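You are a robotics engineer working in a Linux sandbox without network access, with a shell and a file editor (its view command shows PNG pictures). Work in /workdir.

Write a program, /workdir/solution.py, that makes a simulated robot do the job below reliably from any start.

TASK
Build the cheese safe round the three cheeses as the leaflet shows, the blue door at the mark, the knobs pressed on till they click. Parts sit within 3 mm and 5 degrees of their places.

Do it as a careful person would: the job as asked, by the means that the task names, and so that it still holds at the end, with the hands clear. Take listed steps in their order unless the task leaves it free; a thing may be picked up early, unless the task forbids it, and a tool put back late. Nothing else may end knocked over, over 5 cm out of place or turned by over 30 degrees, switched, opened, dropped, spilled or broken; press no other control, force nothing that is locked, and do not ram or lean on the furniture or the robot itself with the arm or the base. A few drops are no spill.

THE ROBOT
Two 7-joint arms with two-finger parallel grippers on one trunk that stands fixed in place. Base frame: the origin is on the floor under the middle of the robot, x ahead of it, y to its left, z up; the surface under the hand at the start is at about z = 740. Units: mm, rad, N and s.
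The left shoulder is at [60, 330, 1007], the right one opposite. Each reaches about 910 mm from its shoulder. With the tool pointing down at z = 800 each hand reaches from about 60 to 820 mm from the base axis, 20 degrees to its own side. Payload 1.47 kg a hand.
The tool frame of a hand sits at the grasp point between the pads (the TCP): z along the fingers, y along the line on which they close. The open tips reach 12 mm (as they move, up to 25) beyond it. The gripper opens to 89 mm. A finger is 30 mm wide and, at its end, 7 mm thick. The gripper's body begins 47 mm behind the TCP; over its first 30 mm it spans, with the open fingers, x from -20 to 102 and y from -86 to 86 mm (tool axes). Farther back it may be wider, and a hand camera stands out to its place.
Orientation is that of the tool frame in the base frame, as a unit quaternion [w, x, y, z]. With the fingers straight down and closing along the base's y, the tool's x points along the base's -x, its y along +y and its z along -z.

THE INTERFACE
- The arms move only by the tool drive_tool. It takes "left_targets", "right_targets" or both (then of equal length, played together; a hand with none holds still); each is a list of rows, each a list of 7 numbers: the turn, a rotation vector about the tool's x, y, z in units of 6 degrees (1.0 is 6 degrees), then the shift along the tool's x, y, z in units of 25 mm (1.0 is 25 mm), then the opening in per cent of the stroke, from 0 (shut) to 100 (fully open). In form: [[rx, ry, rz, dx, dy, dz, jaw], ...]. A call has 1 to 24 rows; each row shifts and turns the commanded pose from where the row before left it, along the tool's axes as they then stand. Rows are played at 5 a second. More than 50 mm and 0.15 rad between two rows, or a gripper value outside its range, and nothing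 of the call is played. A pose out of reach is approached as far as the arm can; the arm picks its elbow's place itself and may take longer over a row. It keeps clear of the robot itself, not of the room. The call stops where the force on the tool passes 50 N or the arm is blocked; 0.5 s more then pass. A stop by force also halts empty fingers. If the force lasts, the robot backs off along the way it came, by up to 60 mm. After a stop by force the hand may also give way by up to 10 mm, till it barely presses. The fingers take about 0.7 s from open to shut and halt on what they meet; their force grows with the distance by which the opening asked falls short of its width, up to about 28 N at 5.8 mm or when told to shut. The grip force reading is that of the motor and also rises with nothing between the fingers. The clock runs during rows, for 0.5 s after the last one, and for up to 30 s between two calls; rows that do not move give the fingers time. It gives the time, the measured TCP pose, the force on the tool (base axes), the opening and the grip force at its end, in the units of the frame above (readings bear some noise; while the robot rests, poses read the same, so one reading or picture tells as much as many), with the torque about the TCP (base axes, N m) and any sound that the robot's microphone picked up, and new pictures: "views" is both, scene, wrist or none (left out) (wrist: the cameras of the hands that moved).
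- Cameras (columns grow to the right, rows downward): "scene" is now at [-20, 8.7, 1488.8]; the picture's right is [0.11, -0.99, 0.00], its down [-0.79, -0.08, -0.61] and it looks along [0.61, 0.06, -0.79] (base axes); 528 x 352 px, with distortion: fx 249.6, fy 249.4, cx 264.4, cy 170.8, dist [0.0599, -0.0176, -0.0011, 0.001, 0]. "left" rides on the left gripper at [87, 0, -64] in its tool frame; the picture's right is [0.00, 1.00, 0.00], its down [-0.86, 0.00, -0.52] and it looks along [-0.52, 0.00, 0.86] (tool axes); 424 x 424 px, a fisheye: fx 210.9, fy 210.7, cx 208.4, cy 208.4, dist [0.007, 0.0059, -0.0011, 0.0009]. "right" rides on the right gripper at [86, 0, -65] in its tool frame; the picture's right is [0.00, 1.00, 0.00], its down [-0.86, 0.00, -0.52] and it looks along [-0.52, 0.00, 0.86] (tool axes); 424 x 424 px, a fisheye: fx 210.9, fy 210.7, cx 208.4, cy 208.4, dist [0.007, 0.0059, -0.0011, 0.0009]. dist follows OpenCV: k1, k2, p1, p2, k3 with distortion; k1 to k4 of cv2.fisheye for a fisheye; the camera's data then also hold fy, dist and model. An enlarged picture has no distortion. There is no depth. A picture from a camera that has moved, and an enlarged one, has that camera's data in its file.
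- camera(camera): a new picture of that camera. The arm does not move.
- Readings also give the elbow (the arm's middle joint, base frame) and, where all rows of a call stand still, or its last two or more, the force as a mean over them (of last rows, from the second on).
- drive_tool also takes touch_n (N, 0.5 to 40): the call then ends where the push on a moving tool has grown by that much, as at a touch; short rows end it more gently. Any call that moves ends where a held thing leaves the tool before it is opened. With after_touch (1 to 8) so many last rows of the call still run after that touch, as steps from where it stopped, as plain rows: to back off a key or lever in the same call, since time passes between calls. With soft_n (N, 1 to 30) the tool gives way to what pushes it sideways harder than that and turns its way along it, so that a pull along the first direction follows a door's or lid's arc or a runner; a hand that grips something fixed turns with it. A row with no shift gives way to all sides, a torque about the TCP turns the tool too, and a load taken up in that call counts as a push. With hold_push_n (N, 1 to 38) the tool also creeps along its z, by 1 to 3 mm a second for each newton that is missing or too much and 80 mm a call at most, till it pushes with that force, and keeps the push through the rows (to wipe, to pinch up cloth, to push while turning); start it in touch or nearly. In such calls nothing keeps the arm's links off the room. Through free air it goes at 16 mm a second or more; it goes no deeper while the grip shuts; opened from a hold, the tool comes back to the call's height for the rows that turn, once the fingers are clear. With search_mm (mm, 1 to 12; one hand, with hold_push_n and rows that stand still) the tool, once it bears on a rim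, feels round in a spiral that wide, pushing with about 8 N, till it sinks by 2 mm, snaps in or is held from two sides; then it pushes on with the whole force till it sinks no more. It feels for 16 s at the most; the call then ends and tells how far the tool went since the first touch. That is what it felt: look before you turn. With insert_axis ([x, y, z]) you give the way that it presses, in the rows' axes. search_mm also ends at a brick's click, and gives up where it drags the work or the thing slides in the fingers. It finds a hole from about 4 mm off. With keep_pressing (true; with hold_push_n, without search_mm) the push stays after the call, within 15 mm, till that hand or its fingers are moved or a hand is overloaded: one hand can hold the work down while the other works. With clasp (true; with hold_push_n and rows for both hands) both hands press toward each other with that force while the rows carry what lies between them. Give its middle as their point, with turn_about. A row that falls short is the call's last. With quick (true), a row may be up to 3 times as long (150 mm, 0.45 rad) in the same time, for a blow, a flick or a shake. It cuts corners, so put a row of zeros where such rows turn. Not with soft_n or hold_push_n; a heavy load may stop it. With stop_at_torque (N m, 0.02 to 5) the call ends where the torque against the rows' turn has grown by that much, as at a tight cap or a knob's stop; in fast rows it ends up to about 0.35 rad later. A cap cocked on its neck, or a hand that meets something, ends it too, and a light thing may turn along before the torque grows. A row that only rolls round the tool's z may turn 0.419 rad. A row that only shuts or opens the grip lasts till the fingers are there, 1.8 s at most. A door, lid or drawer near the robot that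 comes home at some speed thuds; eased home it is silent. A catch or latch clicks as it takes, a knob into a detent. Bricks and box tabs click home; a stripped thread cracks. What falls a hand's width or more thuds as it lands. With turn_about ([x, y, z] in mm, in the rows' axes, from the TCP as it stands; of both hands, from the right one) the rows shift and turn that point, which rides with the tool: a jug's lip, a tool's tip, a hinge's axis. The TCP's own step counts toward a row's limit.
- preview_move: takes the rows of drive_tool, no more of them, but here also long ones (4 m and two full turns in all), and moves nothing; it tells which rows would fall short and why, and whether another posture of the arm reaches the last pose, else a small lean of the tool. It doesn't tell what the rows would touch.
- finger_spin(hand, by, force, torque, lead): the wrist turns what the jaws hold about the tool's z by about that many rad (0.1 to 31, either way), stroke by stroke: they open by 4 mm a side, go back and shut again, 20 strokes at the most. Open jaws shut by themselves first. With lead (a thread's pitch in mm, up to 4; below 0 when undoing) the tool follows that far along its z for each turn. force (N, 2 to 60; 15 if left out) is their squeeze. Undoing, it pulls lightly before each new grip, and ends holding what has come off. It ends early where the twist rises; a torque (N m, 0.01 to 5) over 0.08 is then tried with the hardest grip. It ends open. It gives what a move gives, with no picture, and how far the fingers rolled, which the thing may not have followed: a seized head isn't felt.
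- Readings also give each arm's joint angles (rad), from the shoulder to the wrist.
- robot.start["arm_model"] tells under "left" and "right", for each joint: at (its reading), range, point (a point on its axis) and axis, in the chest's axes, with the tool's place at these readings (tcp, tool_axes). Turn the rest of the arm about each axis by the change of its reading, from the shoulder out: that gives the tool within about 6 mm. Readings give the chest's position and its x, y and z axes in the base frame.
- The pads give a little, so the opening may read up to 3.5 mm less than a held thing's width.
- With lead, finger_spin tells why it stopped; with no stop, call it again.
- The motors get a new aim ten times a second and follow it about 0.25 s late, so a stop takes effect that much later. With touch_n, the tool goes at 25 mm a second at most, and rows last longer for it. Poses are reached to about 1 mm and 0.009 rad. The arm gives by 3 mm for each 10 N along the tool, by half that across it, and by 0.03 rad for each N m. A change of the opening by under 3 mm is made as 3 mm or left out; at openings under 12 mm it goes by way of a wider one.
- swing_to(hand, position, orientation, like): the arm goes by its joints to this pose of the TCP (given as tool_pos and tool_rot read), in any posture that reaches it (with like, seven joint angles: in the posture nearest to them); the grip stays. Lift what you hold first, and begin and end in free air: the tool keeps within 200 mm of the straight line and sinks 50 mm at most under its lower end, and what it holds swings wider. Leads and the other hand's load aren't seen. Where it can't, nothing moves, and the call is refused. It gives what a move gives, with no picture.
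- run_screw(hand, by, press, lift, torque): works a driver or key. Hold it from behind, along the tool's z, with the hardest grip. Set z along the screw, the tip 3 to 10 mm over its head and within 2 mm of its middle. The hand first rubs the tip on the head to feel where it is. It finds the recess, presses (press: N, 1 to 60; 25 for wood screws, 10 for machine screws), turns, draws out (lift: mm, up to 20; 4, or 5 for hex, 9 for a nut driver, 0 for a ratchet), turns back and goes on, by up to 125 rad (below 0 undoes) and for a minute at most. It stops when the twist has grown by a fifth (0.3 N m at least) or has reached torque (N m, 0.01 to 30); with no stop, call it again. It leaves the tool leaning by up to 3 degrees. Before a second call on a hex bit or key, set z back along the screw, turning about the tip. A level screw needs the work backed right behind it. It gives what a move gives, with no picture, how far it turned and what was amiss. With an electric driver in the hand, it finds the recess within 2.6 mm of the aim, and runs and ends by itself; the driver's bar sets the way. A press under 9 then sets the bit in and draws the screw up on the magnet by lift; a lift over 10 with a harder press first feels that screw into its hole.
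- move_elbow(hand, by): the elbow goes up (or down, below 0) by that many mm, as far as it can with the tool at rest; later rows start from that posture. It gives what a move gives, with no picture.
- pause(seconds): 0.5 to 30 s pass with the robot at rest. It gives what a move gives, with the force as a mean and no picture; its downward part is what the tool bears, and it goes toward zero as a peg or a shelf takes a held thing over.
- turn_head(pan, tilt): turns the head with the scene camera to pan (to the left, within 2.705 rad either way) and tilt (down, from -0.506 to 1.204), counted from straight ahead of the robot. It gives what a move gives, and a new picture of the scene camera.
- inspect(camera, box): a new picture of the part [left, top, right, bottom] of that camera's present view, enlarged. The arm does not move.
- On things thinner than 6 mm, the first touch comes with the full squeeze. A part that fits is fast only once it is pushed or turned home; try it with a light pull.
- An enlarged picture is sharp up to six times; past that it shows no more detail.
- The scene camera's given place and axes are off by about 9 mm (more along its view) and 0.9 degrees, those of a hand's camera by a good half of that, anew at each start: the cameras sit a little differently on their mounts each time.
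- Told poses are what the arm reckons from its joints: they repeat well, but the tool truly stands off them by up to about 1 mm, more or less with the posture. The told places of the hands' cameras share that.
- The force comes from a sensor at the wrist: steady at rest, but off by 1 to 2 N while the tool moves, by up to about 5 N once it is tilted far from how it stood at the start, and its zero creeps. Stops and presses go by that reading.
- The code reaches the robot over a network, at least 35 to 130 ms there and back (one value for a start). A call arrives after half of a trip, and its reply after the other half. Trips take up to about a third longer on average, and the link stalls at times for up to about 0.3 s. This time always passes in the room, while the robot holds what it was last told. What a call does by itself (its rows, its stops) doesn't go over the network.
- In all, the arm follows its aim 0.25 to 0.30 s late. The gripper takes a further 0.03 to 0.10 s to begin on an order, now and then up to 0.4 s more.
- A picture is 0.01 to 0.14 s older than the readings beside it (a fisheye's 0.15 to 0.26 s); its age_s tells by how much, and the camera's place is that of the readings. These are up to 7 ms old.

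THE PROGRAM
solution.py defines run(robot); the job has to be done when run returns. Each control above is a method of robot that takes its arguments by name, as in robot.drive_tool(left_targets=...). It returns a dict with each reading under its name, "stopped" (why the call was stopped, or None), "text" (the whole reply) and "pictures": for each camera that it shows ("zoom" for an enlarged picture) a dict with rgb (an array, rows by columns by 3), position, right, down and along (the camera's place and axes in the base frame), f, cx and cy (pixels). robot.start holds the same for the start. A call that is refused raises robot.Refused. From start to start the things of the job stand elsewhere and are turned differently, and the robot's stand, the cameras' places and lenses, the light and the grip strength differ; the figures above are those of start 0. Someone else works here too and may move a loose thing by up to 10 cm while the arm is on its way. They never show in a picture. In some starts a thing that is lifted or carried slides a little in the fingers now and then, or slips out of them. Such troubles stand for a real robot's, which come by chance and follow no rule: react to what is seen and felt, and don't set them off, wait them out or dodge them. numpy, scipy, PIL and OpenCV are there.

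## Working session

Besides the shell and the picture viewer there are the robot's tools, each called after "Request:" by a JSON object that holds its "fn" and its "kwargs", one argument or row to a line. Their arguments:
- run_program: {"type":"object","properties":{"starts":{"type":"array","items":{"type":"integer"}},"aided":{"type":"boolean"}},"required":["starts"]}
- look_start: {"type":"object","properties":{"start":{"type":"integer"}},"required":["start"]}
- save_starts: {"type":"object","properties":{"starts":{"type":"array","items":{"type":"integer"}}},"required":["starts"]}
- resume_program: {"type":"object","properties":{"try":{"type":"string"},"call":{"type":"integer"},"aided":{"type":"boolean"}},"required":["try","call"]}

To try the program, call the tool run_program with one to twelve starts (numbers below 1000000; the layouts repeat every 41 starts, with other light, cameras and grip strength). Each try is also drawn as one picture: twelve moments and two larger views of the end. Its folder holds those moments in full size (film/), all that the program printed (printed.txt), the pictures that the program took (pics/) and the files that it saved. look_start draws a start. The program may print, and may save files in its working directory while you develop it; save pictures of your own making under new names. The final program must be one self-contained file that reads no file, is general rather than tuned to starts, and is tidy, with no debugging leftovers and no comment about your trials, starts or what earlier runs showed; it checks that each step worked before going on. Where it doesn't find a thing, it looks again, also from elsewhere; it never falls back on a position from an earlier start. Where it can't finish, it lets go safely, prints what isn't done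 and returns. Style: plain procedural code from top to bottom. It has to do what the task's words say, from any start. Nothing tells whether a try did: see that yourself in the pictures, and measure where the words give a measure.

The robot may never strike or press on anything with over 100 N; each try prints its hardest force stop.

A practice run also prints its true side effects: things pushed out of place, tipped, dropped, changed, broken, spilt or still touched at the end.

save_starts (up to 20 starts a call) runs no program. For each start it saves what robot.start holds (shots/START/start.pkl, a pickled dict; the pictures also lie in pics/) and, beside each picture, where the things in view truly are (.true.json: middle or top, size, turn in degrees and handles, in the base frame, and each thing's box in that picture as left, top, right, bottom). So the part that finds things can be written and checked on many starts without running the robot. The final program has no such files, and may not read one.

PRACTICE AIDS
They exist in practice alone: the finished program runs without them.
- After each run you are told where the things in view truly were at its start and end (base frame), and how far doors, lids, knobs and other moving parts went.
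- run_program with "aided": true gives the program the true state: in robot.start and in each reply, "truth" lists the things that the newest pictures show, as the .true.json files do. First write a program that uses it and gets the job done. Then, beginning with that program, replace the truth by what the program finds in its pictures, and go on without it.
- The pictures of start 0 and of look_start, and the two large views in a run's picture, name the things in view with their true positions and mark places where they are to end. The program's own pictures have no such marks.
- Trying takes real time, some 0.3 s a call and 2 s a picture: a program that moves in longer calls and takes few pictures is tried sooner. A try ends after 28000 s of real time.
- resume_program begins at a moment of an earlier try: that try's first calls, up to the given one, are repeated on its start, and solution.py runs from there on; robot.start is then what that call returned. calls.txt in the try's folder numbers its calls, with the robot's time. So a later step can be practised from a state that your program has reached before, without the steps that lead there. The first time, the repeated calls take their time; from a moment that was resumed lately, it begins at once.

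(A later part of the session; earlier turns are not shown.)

```bash
cd /workdir && grep -v "fit#" runs/056_start122/printed.txt | grep -v '^\.\.\.' | awk '/step 22/,/== 22/' | cut -c1-170 | head -60
```

```text
## step 22 install door
  [514] grasp cost 24.0 left door at [794.52 219.02 746.  ] tilt 16
  [524] set_jaw t=866.5 ['left', 0.0] ->  pos [783.2 223.1 920.1] F [-0.3  0.6  0.3] w 52.0 g 25.8 
  [529] hand#315 door slid [ 0.02 -0.77 -0.65 -0.01 -0.28  0.41] merit 0.96 
  [534] settle t=886.4 ['left'] ->  pos [ 522.6  136.  1088.6] F [-0.2  0.5 -0.2] w 52.0 g 25.9 miss [-0.1  -0.06  0.22] rot [ 0.22  0.04 -0.22]
  [540] hand#335 door slid [-0.1  -0.35  0.1  -0.02  0.07 -0.07] merit 0.96 
  [540] dip t=891.2 ['left', 5.0] -> False pos [ 521.6  136.  1087. ] F [-0.3  0.5  0.9] w 52.0 g 25.9 
  [542] settle t=899.1 ['left'] ->  pos [ 523.6  134.9 1089. ] F [-0.3  0.8 -0.1] w 52.0 g 25.5 miss [ 0.22 -0.31 -0.19] rot [ 0.2  -0.08 -0.18]
  [548] hand#336 door slid [-0.26  0.18  0.32  0.02 -0.06 -0.16] merit 0.94 
  [548] dip t=903.8 ['left', 5.0] -> False pos [ 523.7  135.  1088.1] F [-0.3  1.   0.1] w 52.0 g 26.0 
  [554] settle t=915.2 ['left'] ->  pos [ 523.7  135.4 1089.7] F [-0.4  0.8 -0.2] w 52.0 g 26.1 miss [ 0.42 -0.26 -0.38] rot [-0.36 -0.01  0.4 ]
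  [561] hand#337 door slid [ 0.34 -0.12  0.04 -0.02  0.07 -0.04] merit 0.97 
  [561] dip t=921.0 ['left', 5.0] -> False pos [ 524.   135.9 1088. ] F [-0.3  0.7  0. ] w 52.0 g 25.8 
  [563] settle t=929.4 ['left'] ->  pos [ 523.6  135.  1089.9] F [-0.5  0.8  0. ] w 52.0 g 26.0 miss [ 0.28 -0.11 -0.74] rot [ 0.29 -0.05  0.03]
  [569] hand#338 door slid [-0.08  0.12 -0.06 -0.04 -0.07  0.07] merit 0.95 
  [569] dip t=934.0 ['left', 5.0] -> False pos [ 523.7  135.1 1089. ] F [-0.4  0.9 -0.1] w 52.0 g 26.3 
  [571] settle t=942.3 ['left'] ->  pos [ 523.6  136.1 1089.2] F [-0.2  0.8  0. ] w 52.0 g 25.9 miss [0.35 0.04 0.06] rot [-0.36  0.02 -0.13]
  [577] hand#339 door slid [-0.15  0.23 -0.41  0.16  0.02  0.01] merit 0.95 
  [577] dip t=946.9 ['left', 5.0] -> False pos [ 523.4  136.2 1088.1] F [-0.2  1.   0. ] w 52.0 g 26.3 
  [579] settle t=955.0 ['left'] ->  pos [ 524.4  136.4 1088.7] F [-0.3  0.8 -0.1] w 52.0 g 25.5 miss [0.31 0.26 0.25] rot [ 0.23  0.09 -0.01]
  [585] hand#340 door slid [ 0.04 -0.32  0.1  -0.13 -0.02  0.01] merit 0.98 
  [585] dip t=959.6 ['left', 5.0] -> False pos [ 523.8  136.3 1087.7] F [-0.2  0.7 -0.1] w 52.0 g 25.1 
!! [585] t=959.6 TROUBLE ('the first corner does not find its groove',) in thread < put_door < install < persist < persist < build
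Mishap: the first corner does not find its groove.
  [588] hand#341 door slid [ 0.05 -0.02  0.16 -0.04  0.04  0.02] merit 0.95 
  [594] settle t=980.7 ['left'] ->  pos [ 521.8  126.5 1088.4] F [0.1 0.8 0. ] w 52.0 g 25.2 miss [-0.38  0.23  0.57] rot [ 0.16 -0.06  0.4 ]
  [599] dip t=985.1 ['left', 5.0] -> True pos [ 521.7  126.7 1083.2] F [-0.3  0.7 -0.1] w 52.0 g 25.9 
  [603] settle t=988.6 ['left'] ->  pos [ 520.2  126.5 1082.8] F [ 0.2  0.8 -0.1] w 52.0 g 25.7 miss [-0.28  0.    0.63] rot [ 0.33  0.03 -0.15]
  [608] dip t=993.0 ['left', 5.0] -> True pos [ 520.9  126.4 1078.5] F [0.3 0.8 0.1] w 52.0 g 25.8 
  mouth [ -0.09  -0.65 130.    -0.     0.    -0.06] half 73.12
  [611] settle t=995.8 ['left'] ->  pos [ 523.2  124.4 1078.6] F [-0.4  1.   0.1] w 52.0 g 26.0 miss [ 0.53 -0.16  0.44] rot [-0.4  -0.06 -0.12]
  [616] dip t=1000.2 ['left', 5.0] -> True pos [ 522.9  124.8 1073.4] F [-0.3  0.8  0.2] w 52.0 g 26.1 
  [618] settle t=1002.2 ['left'] ->  pos [ 520.5  125.7 1072.6] F [1.1 1.6 0. ] w 52.0 g 25.9 miss [-0.08  0.06  0.7 ] rot [0.   0.14 0.25]
  [623] dip t=1006.6 ['left', 5.0] -> True pos [ 520.6  125.6 1068.4] F [1.2 2.  0.8] w 52.0 g 26.1 
  [626] lower t=1016.0 ['left', 12.0] -> 0.07 pos [528.7 125.  944.2] F [-0.4  1.2  1.3] w 52.0 g 25.5 
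  [627] set_jaw t=1017.1 ['left', 70.0] ->  pos [528.7 125.  944.2] F [-0.4  1.   0.6] w 70.1 g 0.1 
  [629] set_jaw t=1019.8 ['left', 0.0] ->  pos [527.9 125.1 980.3] F [-0.5  0.9  0.1] w 0.0 g 20.2 
  [630] drive_tool t=1021.9 stopped=stopped in row 6 (left hand): the force on the tool changed by as much as was asked; the commanded pose now lies on the row's line, as
  [630] pushed: lowest 934.3 F [-0.3  1.1  0.9] tilt 16
  [632] set_jaw t=1024.3 ['left', 70.0] ->  pos [528.  124.8 982.2] F [-0.5  0.8  0.5] w 70.1 g 0.1 
== 22: call 634 t=1025.4 real 1973 q [-0.39  0.08  0.72]
```

```bash
cd /workdir && awk '/step 22/,/== 22/' runs/056_start122/printed.txt | grep "fit#" | grep -E "roof" | cut -c1-150 | head -40; awk '/step 20/,/== 21/' runs/056_start122/printed.txt | grep "fit#" | grep roof | cut -c1-150 | tail -3
```

```text
  [531] fit#316 roof d[ 0.33 -0.62  0.28 -0.01  0.   -0.18] share 0.77 at [530.16  41.88 900.28] 179.6
  [531] fit#317 roof d[ 0.33 -0.63  0.28 -0.01  0.   -0.18] share 0.77 at [530.16  41.89 900.28] 179.6
  [531] fit#318 roof d[-0.    1.34  0.29 -0.01  0.01  0.02] share 0.72 at [530.15  40.54 900.29] 179.6
  [531] fit#319 roof d[ 0.42 -3.06  0.27 -0.01 -0.   -0.21] share 0.45 at [530.08  33.32 900.27] 179.6
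  [531] fit#320 roof d[-0.    0.    0.27 -0.01 -0.   -0.  ] share 0.47 at [530.08  33.31 900.27] 179.6
  [531] fit#321 roof d[ 0.26  0.    0.27 -0.01 -0.   -0.21] share 1.00 at [530.23  52.26 900.27] 179.6
  [531] fit#322 roof d[ 0.    0.    0.27 -0.   -0.   -0.  ] share 1.00 at [530.23  52.26 900.27] 179.6
  [531] fit#323 roof d[-10.66  -0.66   0.29  -0.01   0.    -0.18] share 0.72 at [530.15  41.88 900.29] 179.6
  [531] fit#324 roof d[-0.01  1.34  0.28 -0.01  0.01  0.02] share 0.72 at [530.15  40.53 900.28] 179.6
  [531] fit#325 roof d[-10.62 -10.22   0.29  -0.01   0.01  -0.17] share 0.62 at [530.14  40.44 900.29] 179.6
  [531] fit#326 roof d[-0.01 -0.09  0.28 -0.01  0.01  0.01] share 0.71 at [530.15  40.53 900.28] 179.6
  [531] fit#327 roof d[-10.64   1.51   0.22  -0.01   0.    -0.33] share 0.72 at [530.12  50.71 900.22] 179.5
  [531] fit#328 roof d[-0.09  0.38  0.28 -0.01  0.01  0.15] share 0.97 at [530.21  50.33 900.28] 179.6
  [531] fit#329 roof d[ 9.91  1.14  0.03 -0.   -0.    0.81] share 0.42 at [531.58  40.15 900.03] -179.4
  [531] fit#330 roof d[ 1.42 -0.41  0.28 -0.01  0.01 -0.97] share 0.71 at [530.15  40.55 900.28] 179.6
  [531] fit#331 roof d[ 8.19 -8.17 -0.04  0.    0.    2.98] share 0.22 at [533.33  38.46 899.96] -177.2
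  [531] fit#332 roof d[ 3.07 -2.24  0.28 -0.01  0.01 -3.12] share 0.72 at [530.16  40.55 900.28] 179.7
  [531] fit#333 roof d[11.27  1.95  0.26 -0.    0.   -0.15] share 0.97 at [530.21  50.35 900.26] 179.7
  [531] fit#334 roof d[ 0.    0.01  0.28 -0.01  0.01 -0.03] share 0.97 at [530.21  50.34 900.28] 179.6
  [590] fit#342 roof d[ 0.43 -0.42  0.15 -0.   -0.   -0.01] share 0.42 at [529.81  52.68 900.15] 179.6
  [590] fit#343 roof d[ 0.42 -8.74  0.13 -0.    0.01  0.05] share 0.95 at [529.87  61.   900.13] 179.6
  [590] fit#344 roof d[-0.    0.    0.14 -0.    0.01 -0.  ] share 0.95 at [529.87  61.   900.14] 179.6
  [590] fit#345 roof d[ 0.5  -0.68  0.17 -0.01  0.    0.01] share 1.00 at [529.73  41.94 900.17] 179.6
  [590] fit#346 roof d[ 0.   -0.    0.16 -0.01  0.    0.  ] share 1.00 at [529.73  41.94 900.16] 179.6
  [590] fit#347 roof d[ 0.35 -0.    0.15 -0.   -0.   -0.  ] share 0.94 at [529.88  63.26 900.15] 179.6
  [590] fit#348 roof d[ 0.   -0.    0.15 -0.   -0.   -0.  ] share 0.94 at [529.88  63.26 900.15] 179.6
  [590] fit#349 roof d[-8.92  8.79 -0.   -0.    0.   -1.24] share 0.40 at [528.09  43.41 900.  ] 178.4
  [590] fit#350 roof d[-1.69  1.42  0.17 -0.01  0.    1.25] share 1.00 at [529.73  41.94 900.17] 179.6
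  [590] fit#351 roof d[ 8.13 -0.79  0.01 -0.    0.   -0.  ] share 0.60 at [511.11  42.1  900.01] 179.6
  [590] fit#352 roof d[-0.61  0.02  0.02 -0.    0.   -0.03] share 0.61 at [511.72  42.08 900.02] 179.6
  [590] fit#353 roof d[-10.66   2.18   0.13  -0.     0.01   0.04] share 0.94 at [529.87  61.   900.13] 179.6
  [590] fit#354 roof d[ 0.   -0.    0.13 -0.    0.01  0.01] share 0.95 at [529.87  61.   900.13] 179.6
  [590] fit#355 roof d[ 9.32  8.77  0.07 -0.   -0.    1.6 ] share 0.36 at [531.85  43.55 900.07] -178.8
  [590] fit#356 roof d[ 2.16  1.56  0.16 -0.01  0.01 -1.58] share 1.00 at [529.73  41.94 900.16] 179.6
  [590] fit#357 roof d[ 1.48 -0.62  0.06 -0.   -0.    0.04] share 0.49 at [539.75  41.89 900.06] 179.6
  [590] fit#358 roof d[ 1.13 -0.    0.02 -0.   -0.   -0.01] share 0.50 at [538.62  41.9  900.02] 179.6
  [590] fit#359 roof d[11.34  2.33  0.13 -0.    0.01  0.06] share 0.97 at [529.87  61.   900.13] 179.7
  [590] fit#360 roof d[ 0.    0.    0.13 -0.    0.01 -0.02] share 0.95 at [529.87  61.   900.13] 179.6
  [505] fit#304 roof d[ 0.26  0.12  0.01  0.01 -0.    0.13] share 0.96 at [530.49  41.26 900.01] 179.8
  [505] fit#305 roof d[ 0.27  0.12 -0.    0.01 -0.    0.13] share 0.96 at [530.47  41.25 900.  ] 179.8
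  [505] fit#306 roof d[-0.01 -0.    0.    0.01 -0.   -0.  ] share 0.96 at [530.48  41.25 900.  ] 179.8
```

```bash
cd /workdir && wc -l solution.py && cmp solution.py dev/solution_054.py && echo same && diff -r src dev/src_054 && echo srcsame
```

```text
2002 solution.py
same
srcsame
```

```bash
cd /workdir && grep -n "^def " solution.py && sed -n '/^def put_door/,/^def /p' solution.py && sed -n '/^def fit_large/,/^def /p' solution.py && sed -n '/^def sight/,/^def /p' solution.py
```

```text
40:def twist(values):
48:def untwist(pose):
52:def frame(x=0.0, y=0.0, z=0.0, yaw=0.0):
56:def pitch(angle):
60:def inv(pose):
64:def apply(pose, points):
68:def yaw_of(pose):
72:def wrap(angle):
76:def raised(pose, height):
80:def upright(pose, z):
84:def apart(one, other):
88:def between(start, end, share):
92:def ramp(value, zero, one):
96:def grip(x=0.0, y=0.0, z=0.0, yaw=0.0, tilt=0.0):
101:def box(x0, x1, y0, y1, z0, z1):
105:def polygon(corners, z):
110:def rectangle(x, y, half_x, half_y, z):
114:def prism(corners, z0, z1):
118:def cuboid(solid):
123:def hole(edges):
127:def circle(x, y, radius, z, count=16):
132:def hoop(x, y, radius, z, count=16):
136:def lattice(xs, ys, zs):
140:def skin(solids, gap):
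149:def distance_to(points, solids):
267:def kind_of(name):
271:def lean_of(pose):
275:def resting(kind, lean):
281:def lying(name):
285:def footing(name):
291:def solids_of(names):
295:def all_but(*names):
299:def finger_reach(opening):
304:def hand_solids(opening):
320:def picture(raw, camera):
330:def eye_of(pic):
334:def project(lens, eye, points):
349:def in_picture(pic, pixels, border=2):
354:def sample(image, pixels):
359:def hidden(points, eye, solids):
371:def colours(pic):
392:def plan_view(pics, colour, xs, ys, z):
402:def spot(pics, patches, area, yaws=(0.0,), count=1, gap=3.0, z=TABLE, known=()):
436:def outline(pic, kind, pose, edges, others):
447:def points_along(pic, pose, edges, solids):
460:def edge_profiles(pic, pose, points, ways, reach, lit=False):
474:def sensitivity(pic, pose, points, normals):
482:def edge_matches(pic, pose, points, ways, reach, lit):
495:def fit(pics, kind, pose, span, slack=None, edges=None, others=(), pivot=np.eye(4)):
545:def turned_by_grooves(pic, pose):
559:def call(command, **arguments):
569:def tool(hand):
575:def opening(hand):
579:def force(hand):
583:def wrist_of(hand, pose):
587:def heading(hand, pose):
592:def wrist_turn(hand, pose):
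596:def spare_reach(hand, pose):
602:def within_reach(hand, pose, spare=6.0):
610:def plain_posture(hand, pose):
621:def swing(hand, pose, like):
626:def drive(hand, poses, pace=40.0, **options):
648:def empty(hand, kind):
653:def check_load(hand, stopped):
672:def rise(hand, height, pace=20.0, **options):
676:def set_jaw(hand, width):
681:def hand_points(width):
685:def body_of(hand):
693:def room_for(body, pose, solids):
704:def column(hand, pose, height):
711:def crossing(hand, start, end, gap=38.0):
723:def distinct(poses):
727:def travel(hand, goal):
750:def park_pose(hand):
755:def twisted(hand):
760:def park(hand):
772:def zoom(camera, eye, points):
788:def look(hand, points=None):
796:def overview():
804:def riders(name):
808:def relocate(name, pose):
817:def pattern(name):
825:def loose(names):
829:def missing():
835:def find_edge(pics):
841:def forget(name):
847:def accounted_for():
851:def survey(pics):
872:def top_of_safe():
876:def survey_roof(pics):
886:def survey_tops(pics):
899:def survey_posts(pics):
908:def fit_large(pics, name):
929:def refine(pics, name):
936:def follow(pics, name):
948:def on_table(points):
953:def adjust(camera, pics, poses, spread, base_known):
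973:def corners_of(solids, margin):
977:def carried():
981:def fit_base(pics, pose, depth, others=()):
989:def calibrate(hand):
1012:def register_head(pics):
1025:def recognise_round(pic, name, others):
1046:def recognise_fallen_roof(pic, others):
1058:def recognise_fallen_post(pic, name, others):
1077:def recognise_racked(pic, name, others):
1089:def recognise(pic, name):
1107:def locate(hand, name, pic=None):
1130:def fit_load(hand, pic, held, span, slack):
1145:def search_load(hand, pic, slack):
1159:def edge_on(hand):
1165:def between_pads(held):
1171:def measure_load(hand):
1182:def wake(robot):
1193:def pinch(low, width, yaw=0.0, tilt=0.0, x=0.0, y=0.0):
1255:def by_ends(kind, grasp):
1259:def handling(kind, grasp):
1264:def strain(hand, poses):
1270:def best_pose(hand, poses, lift, width, solids):
1282:def best_hold(hand, kind, pose, grasp, lift, solids):
1288:def best_delivery(hand, names, goal, grasp):
1295:def choose_grasp(names, goal, hands):
1310:def cells(points):
1314:def relief():
1322:def low_way(hand, goal):
1345:def base_room(poses, solids):
1352:def slide_path(site, solids):
1368:def in_the_way(path):
1376:def sliding_grip(path):
1394:def site_strain(sites):
1409:def choose_site():
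1439:def free_place(hand, name, near, path):
1453:def take_turn(hand):
1462:def hover(hand, pose, height):
1470:def take(hand, name, grasp):
1493:def pick_up(names, goal, hands):
1516:def stand_up(hand):
1543:def let_go(hand, wide, above):
1550:def release(hand, pose, holder=None):
1560:def settle(hand, goal, point=(0, 0, 0), within=(0.6, 0.6, 1.0)):
1571:def lower(hand, goal, touch):
1578:def set_in(hand, goal, clear, touch, point=(0, 0, 0), holder="base"):
1590:def present(hand, pose):
1606:def bring(hand, place, inward=0.0):
1621:def sight(hand, name, place, points):
1629:def stand_on_table(hand, goal, height):
1635:def set_down(hand, goal, holder=None):
1652:def slide_base(path):
1685:def put_cheese(hand, place):
1691:def put_post(hand, place):
1700:def post_at(pose):
1704:def mouth_of(goal):
1714:def dip(hand, corner, depth):
1734:def thread(hand, mouth, half, depth):
1755:def lowest(hand):
1759:def slide_home(hand, mouth, half, depth):
1778:def put_panel(hand, place):
1788:def inspect_safe(hand):
1802:def put_roof(hand, place):
1812:def put_knob(hand, place):
1818:def press(name):
1841:def put_door(hand, place):
1852:def search(pics):
1867:def find_kit():
1887:def place_base():
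1902:def install(names, put, place):
1918:def install_roof():
1924:def clear_hand():
1936:def look_again():
1947:def persist(step, *arguments):
1962:def far_first(kind):
1966:def build():
1979:def abandon():
1991:def run(robot):
def put_door(hand, place):
    place = bring(hand, place)
    sight(hand, "roof", place, lattice([-130, 130], [-30, 30], [POST_TOP]))
    slot = things["base"] @ place @ frame(z=POST_TOP + ROOF_TOP)
    drive(hand, [raised(slot, 12) @ inv(load[hand][1])], 20.0)
    thread(hand, slot, 73.5, 5)
    slide_home(hand, *mouth_of(things["base"] @ place), 5)


# ---------------------------------------------------------------- the job

def search(pics):
def fit_large(pics, name):
    """Fit a large thing where it is thought to be, and round about. Gives the best pose and the share of its edges
    that was found. Lying far off counts against a fit, most of all for the safe, which is measured at each step."""
    home, toll = things[name], 0.02 if name == top_of_safe() else 0.003
    best, most = (home, 0.0), 0.0
    for x, y, spans in [(0, 0, (1.5,))] + [(x, y, (7, 2)) for x, y in itertools.product((0, -11, 11), repeat=2)]:
        pose = frame(x, y) @ home
        for span in spans:
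            relocate(name, pose)
            pose, share = fit(pics, name, pose, [span, span, 0, 0, 0, 0.7 * span], [span, span, 0.5, 0.1, 0.1, 2],
                              others=all_but(name) + carried())
            pose = upright(pose, home[2, 3])
        merit = share - toll * apart(pose, home)
        if merit > most + 0.015:
            best, most = (pose, share), merit
        if most > 1 - max(0.05, 6 * toll) and len(spans) > 1:
            break
    relocate(name, home)
    return best


def refine(pics, name):
def sight(hand, name, place, points):
    """Measure the base or the roof in a picture of some points round a place. Gives the picture."""
    pic = look(hand, apply(things["base"] @ place, points))
    if not locate(hand, name, pic):
        raise Trouble("the %s has moved" % name)
    return pic


def stand_on_table(hand, goal, height):
```

```bash
cd /workdir && sed -n 770,816p solution.py && sed -n 872,947p solution.py && sed -n 1107,1128p solution.py && sed -n 1590,1628p solution.py && sed -n 1700,1850p solution.py
```

```text
# ---------------------------------------------------------------- finding things

def zoom(camera, eye, points):
    """An enlarged picture of the part of a camera's view that shows the points."""
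    lens = link["lens", camera]
    size = np.array(lens["soft"].shape[1::-1], float)
    local = apply(inv(eye), points)
    flat = np.clip(local[:, :2] / np.maximum(local[:, 2:], 1.0), -1.3, 1.3)
    half = size * max(np.max(np.ptp(flat, axis=0) / size) / 2, (0.33 if camera in SHOULDER else 0.15) / size[1])
    window = (flat.min(0) + flat.max(0)) / 2 + half * np.array([[-1, -1], [1, -1], [1, 1], [-1, 1]])
    pixels = np.clip(project(lens, np.eye(4), np.c_[window, np.ones(4)]), 0, size)
    left, top = np.maximum(pixels[0], [pixels[3, 0], pixels[1, 1]])
    right, bottom = np.minimum(pixels[2], [pixels[1, 0], pixels[3, 1]])
    if min(right - left, bottom - top) < 20:
        return picture(call("camera", camera=camera)["pictures"][camera], camera)
    return picture(call("inspect", camera=camera, box=[left, top, right, bottom])["pictures"]["zoom"], camera)


def look(hand, points=None):
    """A picture from a hand at rest: the whole view, or enlarged round the points."""
    call("pause", seconds=0.5)
    if points is None:
        return picture(call("camera", camera=hand)["pictures"][hand], hand)
    return zoom(hand, tool(hand) @ link["holder", hand] @ twist(mount[hand]), points)


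def overview():
    """Pictures of the table from the head."""
    whole = link["head"] = picture(call("turn_head", pan=next(link["pans"]), tilt=0.85)["pictures"]["scene"], "scene")
    tiles = [lattice(xs, ys, [TABLE, TABLE + 60]) for xs in ((260, 610), (590, 980))
             for ys in ((-650, -210), (-230, 210), (190, 630))]
    return [whole] + [zoom("scene", eye_of(whole), tile) for tile in tiles]


def riders(name):
    return [other for other in things if seat.get(other) == name]


def relocate(name, pose):
    """Note a thing's new place; what stands in it goes along. Once the roof is on, it stands for the whole safe."""
    if name == "roof" and name in fitted:
        name, pose = "base", pose @ inv(things[name]) @ things["base"]
    for other in riders(name):
        things[other] = pose @ inv(things[name]) @ things[other]
    things[name] = pose


def top_of_safe():
    return "roof" if "roof" in fitted else "base"


def survey_roof(pics):
    """Look for the fallen roof near where it fell: on the table, and on the posts."""
    if "roof" in fallen and "roof" not in things:
        (x, y), yaws = link["fell"][:2, 3], yaw_of(link["fell"]) + np.arange(-45, 46, 3)
        score, pose = max((spot(pics, PATCHES["roof"], (x - 180, x + 180, y - 180, y + 180), yaws, z=z)[0]
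                           for z in (TABLE, TABLE + BASE_TOP + POST_TOP + 10)), key=lambda found: found[0])
        if score > 0.5:
            things["roof"] = pose


def survey_tops(pics):
    """Look for fallen cheeses and knobs on the roof and on the open base."""
    for holder, name in itertools.product(sorted({"roof", top_of_safe()}), sorted(fallen)):
        if holder in things and kind_of(name) in ROUND and name not in things:
            (x, y, z), solid = things[holder][:3, 3], SOLIDS[holder][0]
            found = spot(pics, ON_WOOD[kind_of(name)], (x - 145, x + 145, y - 145, y + 145), count=5,
                         z=z + solid[1, 2], known=accounted_for())
            found = [pose for score, pose in found
                     if score > 0.5 and np.abs((inv(things[holder]) @ pose)[:2, 3]).max() < 100]
            if found:
                things[name] = found[0]


def survey_posts(pics):
    """Look for a fallen post. From afar it looks much the same lying or standing, so both are tried in turn."""
    for name in [name for name in missing() if name in POSTS]:
        lean = 0 if len(refuted) % 2 else 90
        (score, pose), = spot(pics, FALLEN_POST[lean], TOP, TURNS, known=accounted_for())
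        if score > 0.55:
            things[name] = pose @ resting("post", lean)


def fit_large(pics, name):
    """Fit a large thing where it is thought to be, and round about. Gives the best pose and the share of its edges
    that was found. Lying far off counts against a fit, most of all for the safe, which is measured at each step."""
    home, toll = things[name], 0.02 if name == top_of_safe() else 0.003
    best, most = (home, 0.0), 0.0
    for x, y, spans in [(0, 0, (1.5,))] + [(x, y, (7, 2)) for x, y in itertools.product((0, -11, 11), repeat=2)]:
        pose = frame(x, y) @ home
        for span in spans:
            relocate(name, pose)
            pose, share = fit(pics, name, pose, [span, span, 0, 0, 0, 0.7 * span], [span, span, 0.5, 0.1, 0.1, 2],
                              others=all_but(name) + carried())
            pose = upright(pose, home[2, 3])
        merit = share - toll * apart(pose, home)
        if merit > most + 0.015:
            best, most = (pose, share), merit
        if most > 1 - max(0.05, 6 * toll) and len(spans) > 1:
            break
    relocate(name, home)
    return best


def refine(pics, name):
    """Better the place of a large thing by its edges in the head's enlarged pictures."""
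    pose, share = fit_large(pics[1:], name)
    if share > 0.6:
        relocate(name, pose)


def follow(pics, name):
    """Look whether a thing has been moved a little way, and note where to. Tells whether it has."""
    (x, y, z), yaw, known = footing(name)[:3, 3], yaw_of(footing(name)), all_but(name, *riders(name))
    yaws = [yaw] if kind_of(name) in ROUND else yaw + np.arange(-45, 46, 3)
    (stays, _), = spot(pics, pattern(name), (x - 3, x + 3, y - 3, y + 3), [yaw], z=z, known=known)
    (score, pose), = spot(pics, pattern(name), (x - 135, x + 135, y - 135, y + 135), yaws, z=z, known=known)
    if score < max(LEAST_SCORE[kind_of(name)], stays + 0.1):
        return False
    relocate(name, pose)
    return True


def locate(hand, name, pic=None):
    """Look at a thing from the hand. Tells whether it is where it was thought to be; if not, notes where it went."""
    if seat.get(name) in RACKED and not locate(hand, seat[name]):
        return False
    points = corners_of(solids_of([name]), 18)
    points[:, 2] = np.maximum(points[:, 2], points[:, 2].max() - 60)
    pic, before = pic or look(hand, points), things[name]
    pose = recognise(pic, name)
    if pose is not None:
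        turned = np.linalg.norm(untwist(inv(before) @ pose)[3:])
        near = apart(pose, before) < 18 + 12 * (kind_of(name) in ROUND) and turned < 20
        relocate(name, pose)
        return near
    if name not in fallen and follow([look(hand)], seat.get(name, name)):
        return False
    if kind_of(name) in PROFILES and name not in seat:
        refuted.append(footing(name))
        forget(name)
    elif name in fallen:
        forget(name)
    raise Trouble("the %s is not where it was" % kind_of(name))

def present(hand, pose):
    """Hold a sheet near a pose, turned so that the head sees its face, and see from there how it hangs."""
    if not edge_on(hand):
        return
    head, grasp = eye_of(link["head"]), inv(load[hand][1])
    way = (head - pose)[:3, 3] / np.linalg.norm((head - pose)[:3, 3])
    turned = [pose @ frame(yaw=turn) for turn in (0, 12, -12, 24, -24, 36, -36)]
    shown = max(turned, key=lambda at: min(abs(way @ at[:3, 1]), 0.35) - (abs(wrist_turn(hand, at @ grasp)) > 150))
    hover(hand, shown @ grasp, 20)
    call("pause", seconds=0.5)
    search_load(hand, zoom("scene", head, corners_of(carried(), 25)), [1.5, 1, 1.5, 0.5, 1.5, 0.5])
    name, held = load[hand]
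    risen = (tool(hand) @ (held - inv(grasp)))[2, 3]   # nothing slides upward: a small rise is the camera's error
    load[hand] = name, between_pads(inv(tool(hand)) @ raised(tool(hand) @ held, -np.clip(risen, 0.0, 4.0)))


def bring(hand, place, inward=0.0):
    """Carry the held thing over a place on the base, or some mm inward of it, and see how it hangs.
    Gives the place, turned as the thing will stand in it."""
    name, held = load[hand]
    cost, pose = best_delivery(hand, [name], things["base"] @ place, inv(held))
    if cost >= BARRED:
        raise Trouble("the %s hand cannot bring the %s to its place" % (hand, kind_of(name)))
    height = KNOB_LIFT + 6 if name in KNOBS else HANDLING[kind_of(name)][4]
    waiting = frame(*things["base"][:3, :2] @ place[:2, 3] * -inward / 80) @ raised(pose @ held, height)
    present(hand, waiting)
    hover(hand, waiting @ inv(load[hand][1]), 0)
    measure_load(hand)
    return inv(things["base"]) @ pose @ held


def sight(hand, name, place, points):
    """Measure the base or the roof in a picture of some points round a place. Gives the picture."""
    pic = look(hand, apply(things["base"] @ place, points))
    if not locate(hand, name, pic):
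        raise Trouble("the %s has moved" % name)
    return pic


def post_at(pose):
    return min(POSTS, key=lambda name: apart(things[name], pose) if seat.get(name) == "base" else np.inf)


def mouth_of(goal):
    """The pose midway between the tops of the two grooves that take a sheet, and how far they lie from it."""
    ends = []
    for side in (-1, 1):
        grooves = apply(things[post_at(goal @ frame(80 * side))], [(7, 0, POST_TOP), (0, 7, POST_TOP)])
        ends.append(min(grooves, key=lambda groove: np.linalg.norm(groove - goal[:3, 3])))
    way = ends[1] - ends[0]
    return frame(*(ends[0] + way / 2), np.degrees(np.arctan2(way[1], way[0]))), np.linalg.norm(way) / 2


def dip(hand, corner, depth):
    """Feel, step by step, whether a corner of the held sheet goes down freely by some mm. If it bears, it is
    taken back up. The farther it is from the grip, the lighter is the push that turns the sheet in the fingers."""
    start = tool(hand)
    push, limit = min(1.5, 100 / apart(start, start @ load[hand][1] @ corner)), link["hanging"] + 2.5
    for step in range(depth):
        rise(hand, -1.0)
        if force(hand)[2] > limit:
            break
        if step == 0:
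            limit = force(hand)[2] + push
    else:
        return True
    rise(hand, start[2, 3] - tool(hand)[2, 3])
    if force(hand)[2] - link["hanging"] > 2.5:
        raise Trouble("the %s hangs lower than it seemed" % kind_of(load[hand][0]))
    measure_load(hand)
    return False


def thread(hand, mouth, half, depth):
    """Set the lower corners of the held sheet into their grooves, one after the other, each by a dip of some mm."""
    tip, clear = np.degrees(depth / (2 * HALF_PANEL)), 0.4 * depth
    side = max((-1, 1), key=lambda end: spare_reach(hand, mouth @ pitch(tip * end) @ inv(load[hand][1])))
    first, second = frame(side * HALF_PANEL), frame(-side * HALF_PANEL)
    for inset, across in ((2.3, 0), (3, 0.8), (3, -0.8), (3, 1.6), (3, -1.6), (3.8, 0)):
        corner = mouth @ frame(side * (half - inset), across, clear)
        settle(hand, corner @ pitch((tip + 0.5) * side) @ inv(first), first[:3, 3], (0.7, 0.35, 0.8))
        if dip(hand, first, depth):
            break
    else:
        raise Trouble("the first corner does not find its groove")
    for nudge, swerve in ((0.8, 0), (2.0, 0), (1.5, 0.8), (1.5, -0.8), (1.5, 1.6), (1.5, -1.6), (3.0, 0)):
        corner = mouth @ frame(side * (half + nudge - 2 * HALF_PANEL), across + swerve, clear)
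        tipped = twist([0, 0, 0, 0, tip * side, -side * swerve * 0.4])
        settle(hand, corner @ tipped @ inv(second), second[:3, 3], (0.5, 0.35, 0.8))
        if dip(hand, second, depth):
            return
    raise Trouble("the second corner does not find its groove")


def lowest(hand):
    return apply(tool(hand), hand_points(opening(hand)))[:, 2].min()


def slide_home(hand, mouth, half, depth):
    """Thread the held sheet into its grooves and slide it down, to the base or till the fingers reach the roof.
    Then let go, and push it home with the shut finger tips."""
    thread(hand, mouth, half, depth)
    goal, (name, held) = mouth @ frame(z=-POST_TOP), load[hand]
    drive(hand, [raised(mouth, -depth - 3) @ inv(held)], 4.0)
    if force(hand)[2] - link["hanging"] > 3.0 or not -8.0 < lower(hand, goal, 12.0) < 40.0:
        raise Trouble("the %s does not go down its grooves" % kind_of(name))
    release(hand, goal, "base")
    wide, top = jaw[hand], goal[2, 3] + SOLIDS[kind_of(name)][-1][1, 2]
    set_jaw(hand, 0.0)
    rise(hand, top - 5.0 - lowest(hand), 4.0, touch_n=6.0)
    proud = lowest(hand) - top
    rise(hand, 20.0)
    set_jaw(hand, wide)
    if abs(proud) > 3.5 or recognise(look(hand), name) is None:
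        raise Trouble("the %s does not stand in its grooves" % kind_of(name))


def put_panel(hand, place):
    place = bring(hand, place, 45.0)
    pic = sight(hand, "base", place, lattice([-105, 105], [-25, 25], [0, POST_TOP]))
    for side in (-80, 80):
        locate(hand, post_at(things["base"] @ place @ frame(side)), pic)
    mouth, half = mouth_of(things["base"] @ place)
    drive(hand, [raised(mouth, 14) @ inv(load[hand][1])], 20.0)
    slide_home(hand, mouth, half, 10)


def inspect_safe(hand):
    """Measure the base and its posts from above with the empty hand."""
    take_turn(hand)
    for _ in range(3):
        middle = things["base"][:3, 3]
        hover(hand, grip(*middle, heading(hand, grip(*middle))) @ frame(-20), 290)
        pic = look(hand, corners_of(solids_of(["base"] + riders("base")), 10))
        if locate(hand, "base", pic):
            break
    for name in POSTS:
        pose = recognise(pic, name)
        things[name] = things[name] if pose is None else pose


def put_roof(hand, place):
    bring(hand, place)
    pins = np.array([apply(things[post_at(things["base"] @ corner)], (*PIN, 0)) for corner in PLACES["post"]])
    way = pins[1] + pins[2] - pins[0] - pins[3] + np.cross(pins[2] + pins[3] - pins[0] - pins[1], [0, 0, 1])
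    goal = frame(*pins.mean(0), np.degrees(np.arctan2(way[1], way[0]))) @ frame(z=POST_TOP)
    set_in(hand, goal, PIN_TOP - POST_TOP + 4, 10.0)
    hover(hand, tool(hand), 130)
    locate(hand, "roof")


def put_knob(hand, place):
    place = bring(hand, place, 32.0)
    sight(hand, "roof", place, lattice([-60, 60], [-60, 60], [0]))
    set_in(hand, things["base"] @ place, 14, 4.0)


def press(name):
    """Press a knob with the shut finger tips, as upright as the arm allows, till it clicks."""
    hand = link["at work"]
    away, top = apart(tool(hand), things[name]) > 40, choose_grasp([name], None, (hand,))[3]
    if top is None:
        raise Trouble("the %s hand does not reach the knob" % hand)
    if away:
        hover(hand, top, 60)
        if not locate(hand, "roof"):
            raise Trouble("the safe has moved")
    top[:3, 3] = raised(things[name], KNOB_TOP)[:3, 3]
    top = top @ frame(z=-finger_reach(0.0))
    travel(hand, raised(top, 12))
    set_jaw(hand, 0.0)
    link["heard"] = ""
    for push in (18.0, 26.0, 34.0):
        rise(hand, -60.0, 3.0, touch_n=push)
        drive(hand, [raised(top, 12)], 10.0)
        if "snap" in link["heard"] or "click" in link["heard"]:
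            return
    raise Trouble("the knob does not click")


def put_door(hand, place):
    place = bring(hand, place)
    sight(hand, "roof", place, lattice([-130, 130], [-30, 30], [POST_TOP]))
    slot = things["base"] @ place @ frame(z=POST_TOP + ROOF_TOP)
    drive(hand, [raised(slot, 12) @ inv(load[hand][1])], 20.0)
    thread(hand, slot, 73.5, 5)
    slide_home(hand, *mouth_of(things["base"] @ place), 5)


# ---------------------------------------------------------------- the job
```

```bash
cd /workdir && ls dev | head -120; ls runs | tail -30; df -h . | tail -1
```

```text
a.py
addlay.py
b.py
build.sh
c.py
e1.py
e2.py
e3.py
e4.py
e5.py
e6.py
e7.py
e8.py
e9.py
ed.py
fits.sh
full.py
geo.py
heldcases.pkl
hooks.py
inject.py
kin.py
lay.py
layouts.pkl
lib0.py
log.sh
low.py
m.png
m2.png
mont.py
montage.py
off.py
p.py
p2.py
r1.py
r2.py
r3.py
r4.py
r5.py
r6.py
roundcases.pkl
slides.py
solution_054.py
src_033
src_039
src_040
src_041
src_044
src_048
src_049
src_050
src_054
sv.py
t1.py
t10.py
t11.py
t12.py
t13.py
t14.py
t15.py
t16.py
t17.py
t18.py
t19.py
t2.py
t20.py
t21.py
t22.py
t23.py
t24.py
t25.py
t26.py
t27.py
t28.py
t29.py
t3.py
t30.py
t31.py
t32.py
t33.py
t34.py
t35.py
t36.py
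t37.py
t38.py
t4.py
t40.py
t41.py
t42.py
t5.py
t6.py
t7.py
t8.py
t9.py
x.py
x_carry.py
x_drop.py
x_h2.py
x_hook.py
x_inj.py
x_post.py
x_sheet.py
x_slide.py
x_thr.py
052_start75
053_start0
053_start34
053_start75
053_start9
054_start100
054_start101
054_start102
054_start103
054_start104
054_start105
054_start106
054_start107
054_start108
054_start109
054_start110
054_start111
055_start103
056_start112
056_start113
056_start114
056_start115
056_start116
056_start117
056_start118
056_start119
056_start120
056_start121
056_start122
056_start123
/dev/vda        252G   58G   24G  72% /
```

```bash
cd /workdir && cat dev/t42.py | head -70; cat dev/build.sh; grep -n -i "mishap" runs/056_start122/printed.txt; ls runs/056_start122 | head -20; ls runs/056_start122/pics | tail -24
```

```text
exec(open('/workdir/dev/off.py').read())
import re
for f in sorted(glob.glob('/workdir/runs/04[49]_*/printed.txt')):
    d=f[:-11]; lines=open(f).read().split('\n'); out=[]
    for i,l in enumerate(lines[:-2]):
        m=[re.search(r'fit#(\d+) (door|panel) d.* share (\S+)',x) for x in lines[i:i+3]]
        if all(m) and len({x.group(2) for x in m})==1 and not re.search(r'fit#(\d+) (door|panel) d',lines[i-1]):
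            pics,kind,place,span,slack,edges,others,pivot=replay(f"{d}fit{int(m[0].group(1)):03d}.pkl")
            if kind=='panel' and len(out)>0: continue
            found=[fit(pics,kind,place@twist([0,0,0,lean,0,0]),[1,4,0,0,0,2],[1,4,0,0.5,0,2],others=others) for lean in (0,1.3,-1.3,2.7,-2.7)]
            pose,share=max(found,key=lambda one:one[1]-0.05*apart(one[0],place))
            u=untwist(inv(place)@pose); top=apply(inv(place)@pose,[0,0,140])[1]
            out.append(f"{kind[0]} {max(float(x.group(3)) for x in m):.2f}>{share:.2f} y{u[1]:.1f} l{u[3]:.1f} t{top:.1f}")
    print(d[-12:],' | '.join(out))
#!/bin/bash
# usage: build.sh            final program
#        build.sh dev        with logging
#        build.sh RUN STEP   with logging, resuming after that step of that run
#        build.sh file.py    with a test file
cd /workdir
if [ -z "$1" ]; then cat src/[a-z]_*.py > solution.py
elif [ -f "$1" ]; then cat src/[a-z]_*.py dev/hooks.py dev/full.py "$1" > solution.py
else cat src/[a-z]_*.py dev/hooks.py dev/full.py > solution.py
  if [ -n "$2" ]; then r=$(basename $(ls -d runs/$1*|head -1)); echo "RESUME=('$r',$2)" >> solution.py; grep "== $(printf %02d $2):" runs/$r/printed.txt; fi
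fi
python -m py_compile solution.py && (python -m pyflakes solution.py 2>/dev/null | grep -v redefinition; wc -l solution.py)
534:Mishap: the first corner does not find its groove.
calls.txt
film
film.png
fit001.jpg
fit001.pkl
fit002.jpg
fit002.pkl
fit003.jpg
fit003.pkl
fit004.jpg
fit004.pkl
fit005.jpg
fit005.pkl
fit006.jpg
fit006.pkl
fit007.jpg
fit007.pkl
fit008.jpg
fit008.pkl
fit009.jpg
568_zoom.json
568_zoom.png
577_zoom.json
577_zoom.png
579_zoom.json
579_zoom.png
588_zoom.json
588_zoom.png
596_zoom.json
596_zoom.png
610_zoom.json
610_zoom.png
618_zoom.json
618_zoom.png
626_zoom.json
626_zoom.png
634_zoom.json
634_zoom.png
638_zoom.json
638_zoom.png
640_zoom.json
640_zoom.png
685_left.json
685_left.png
```

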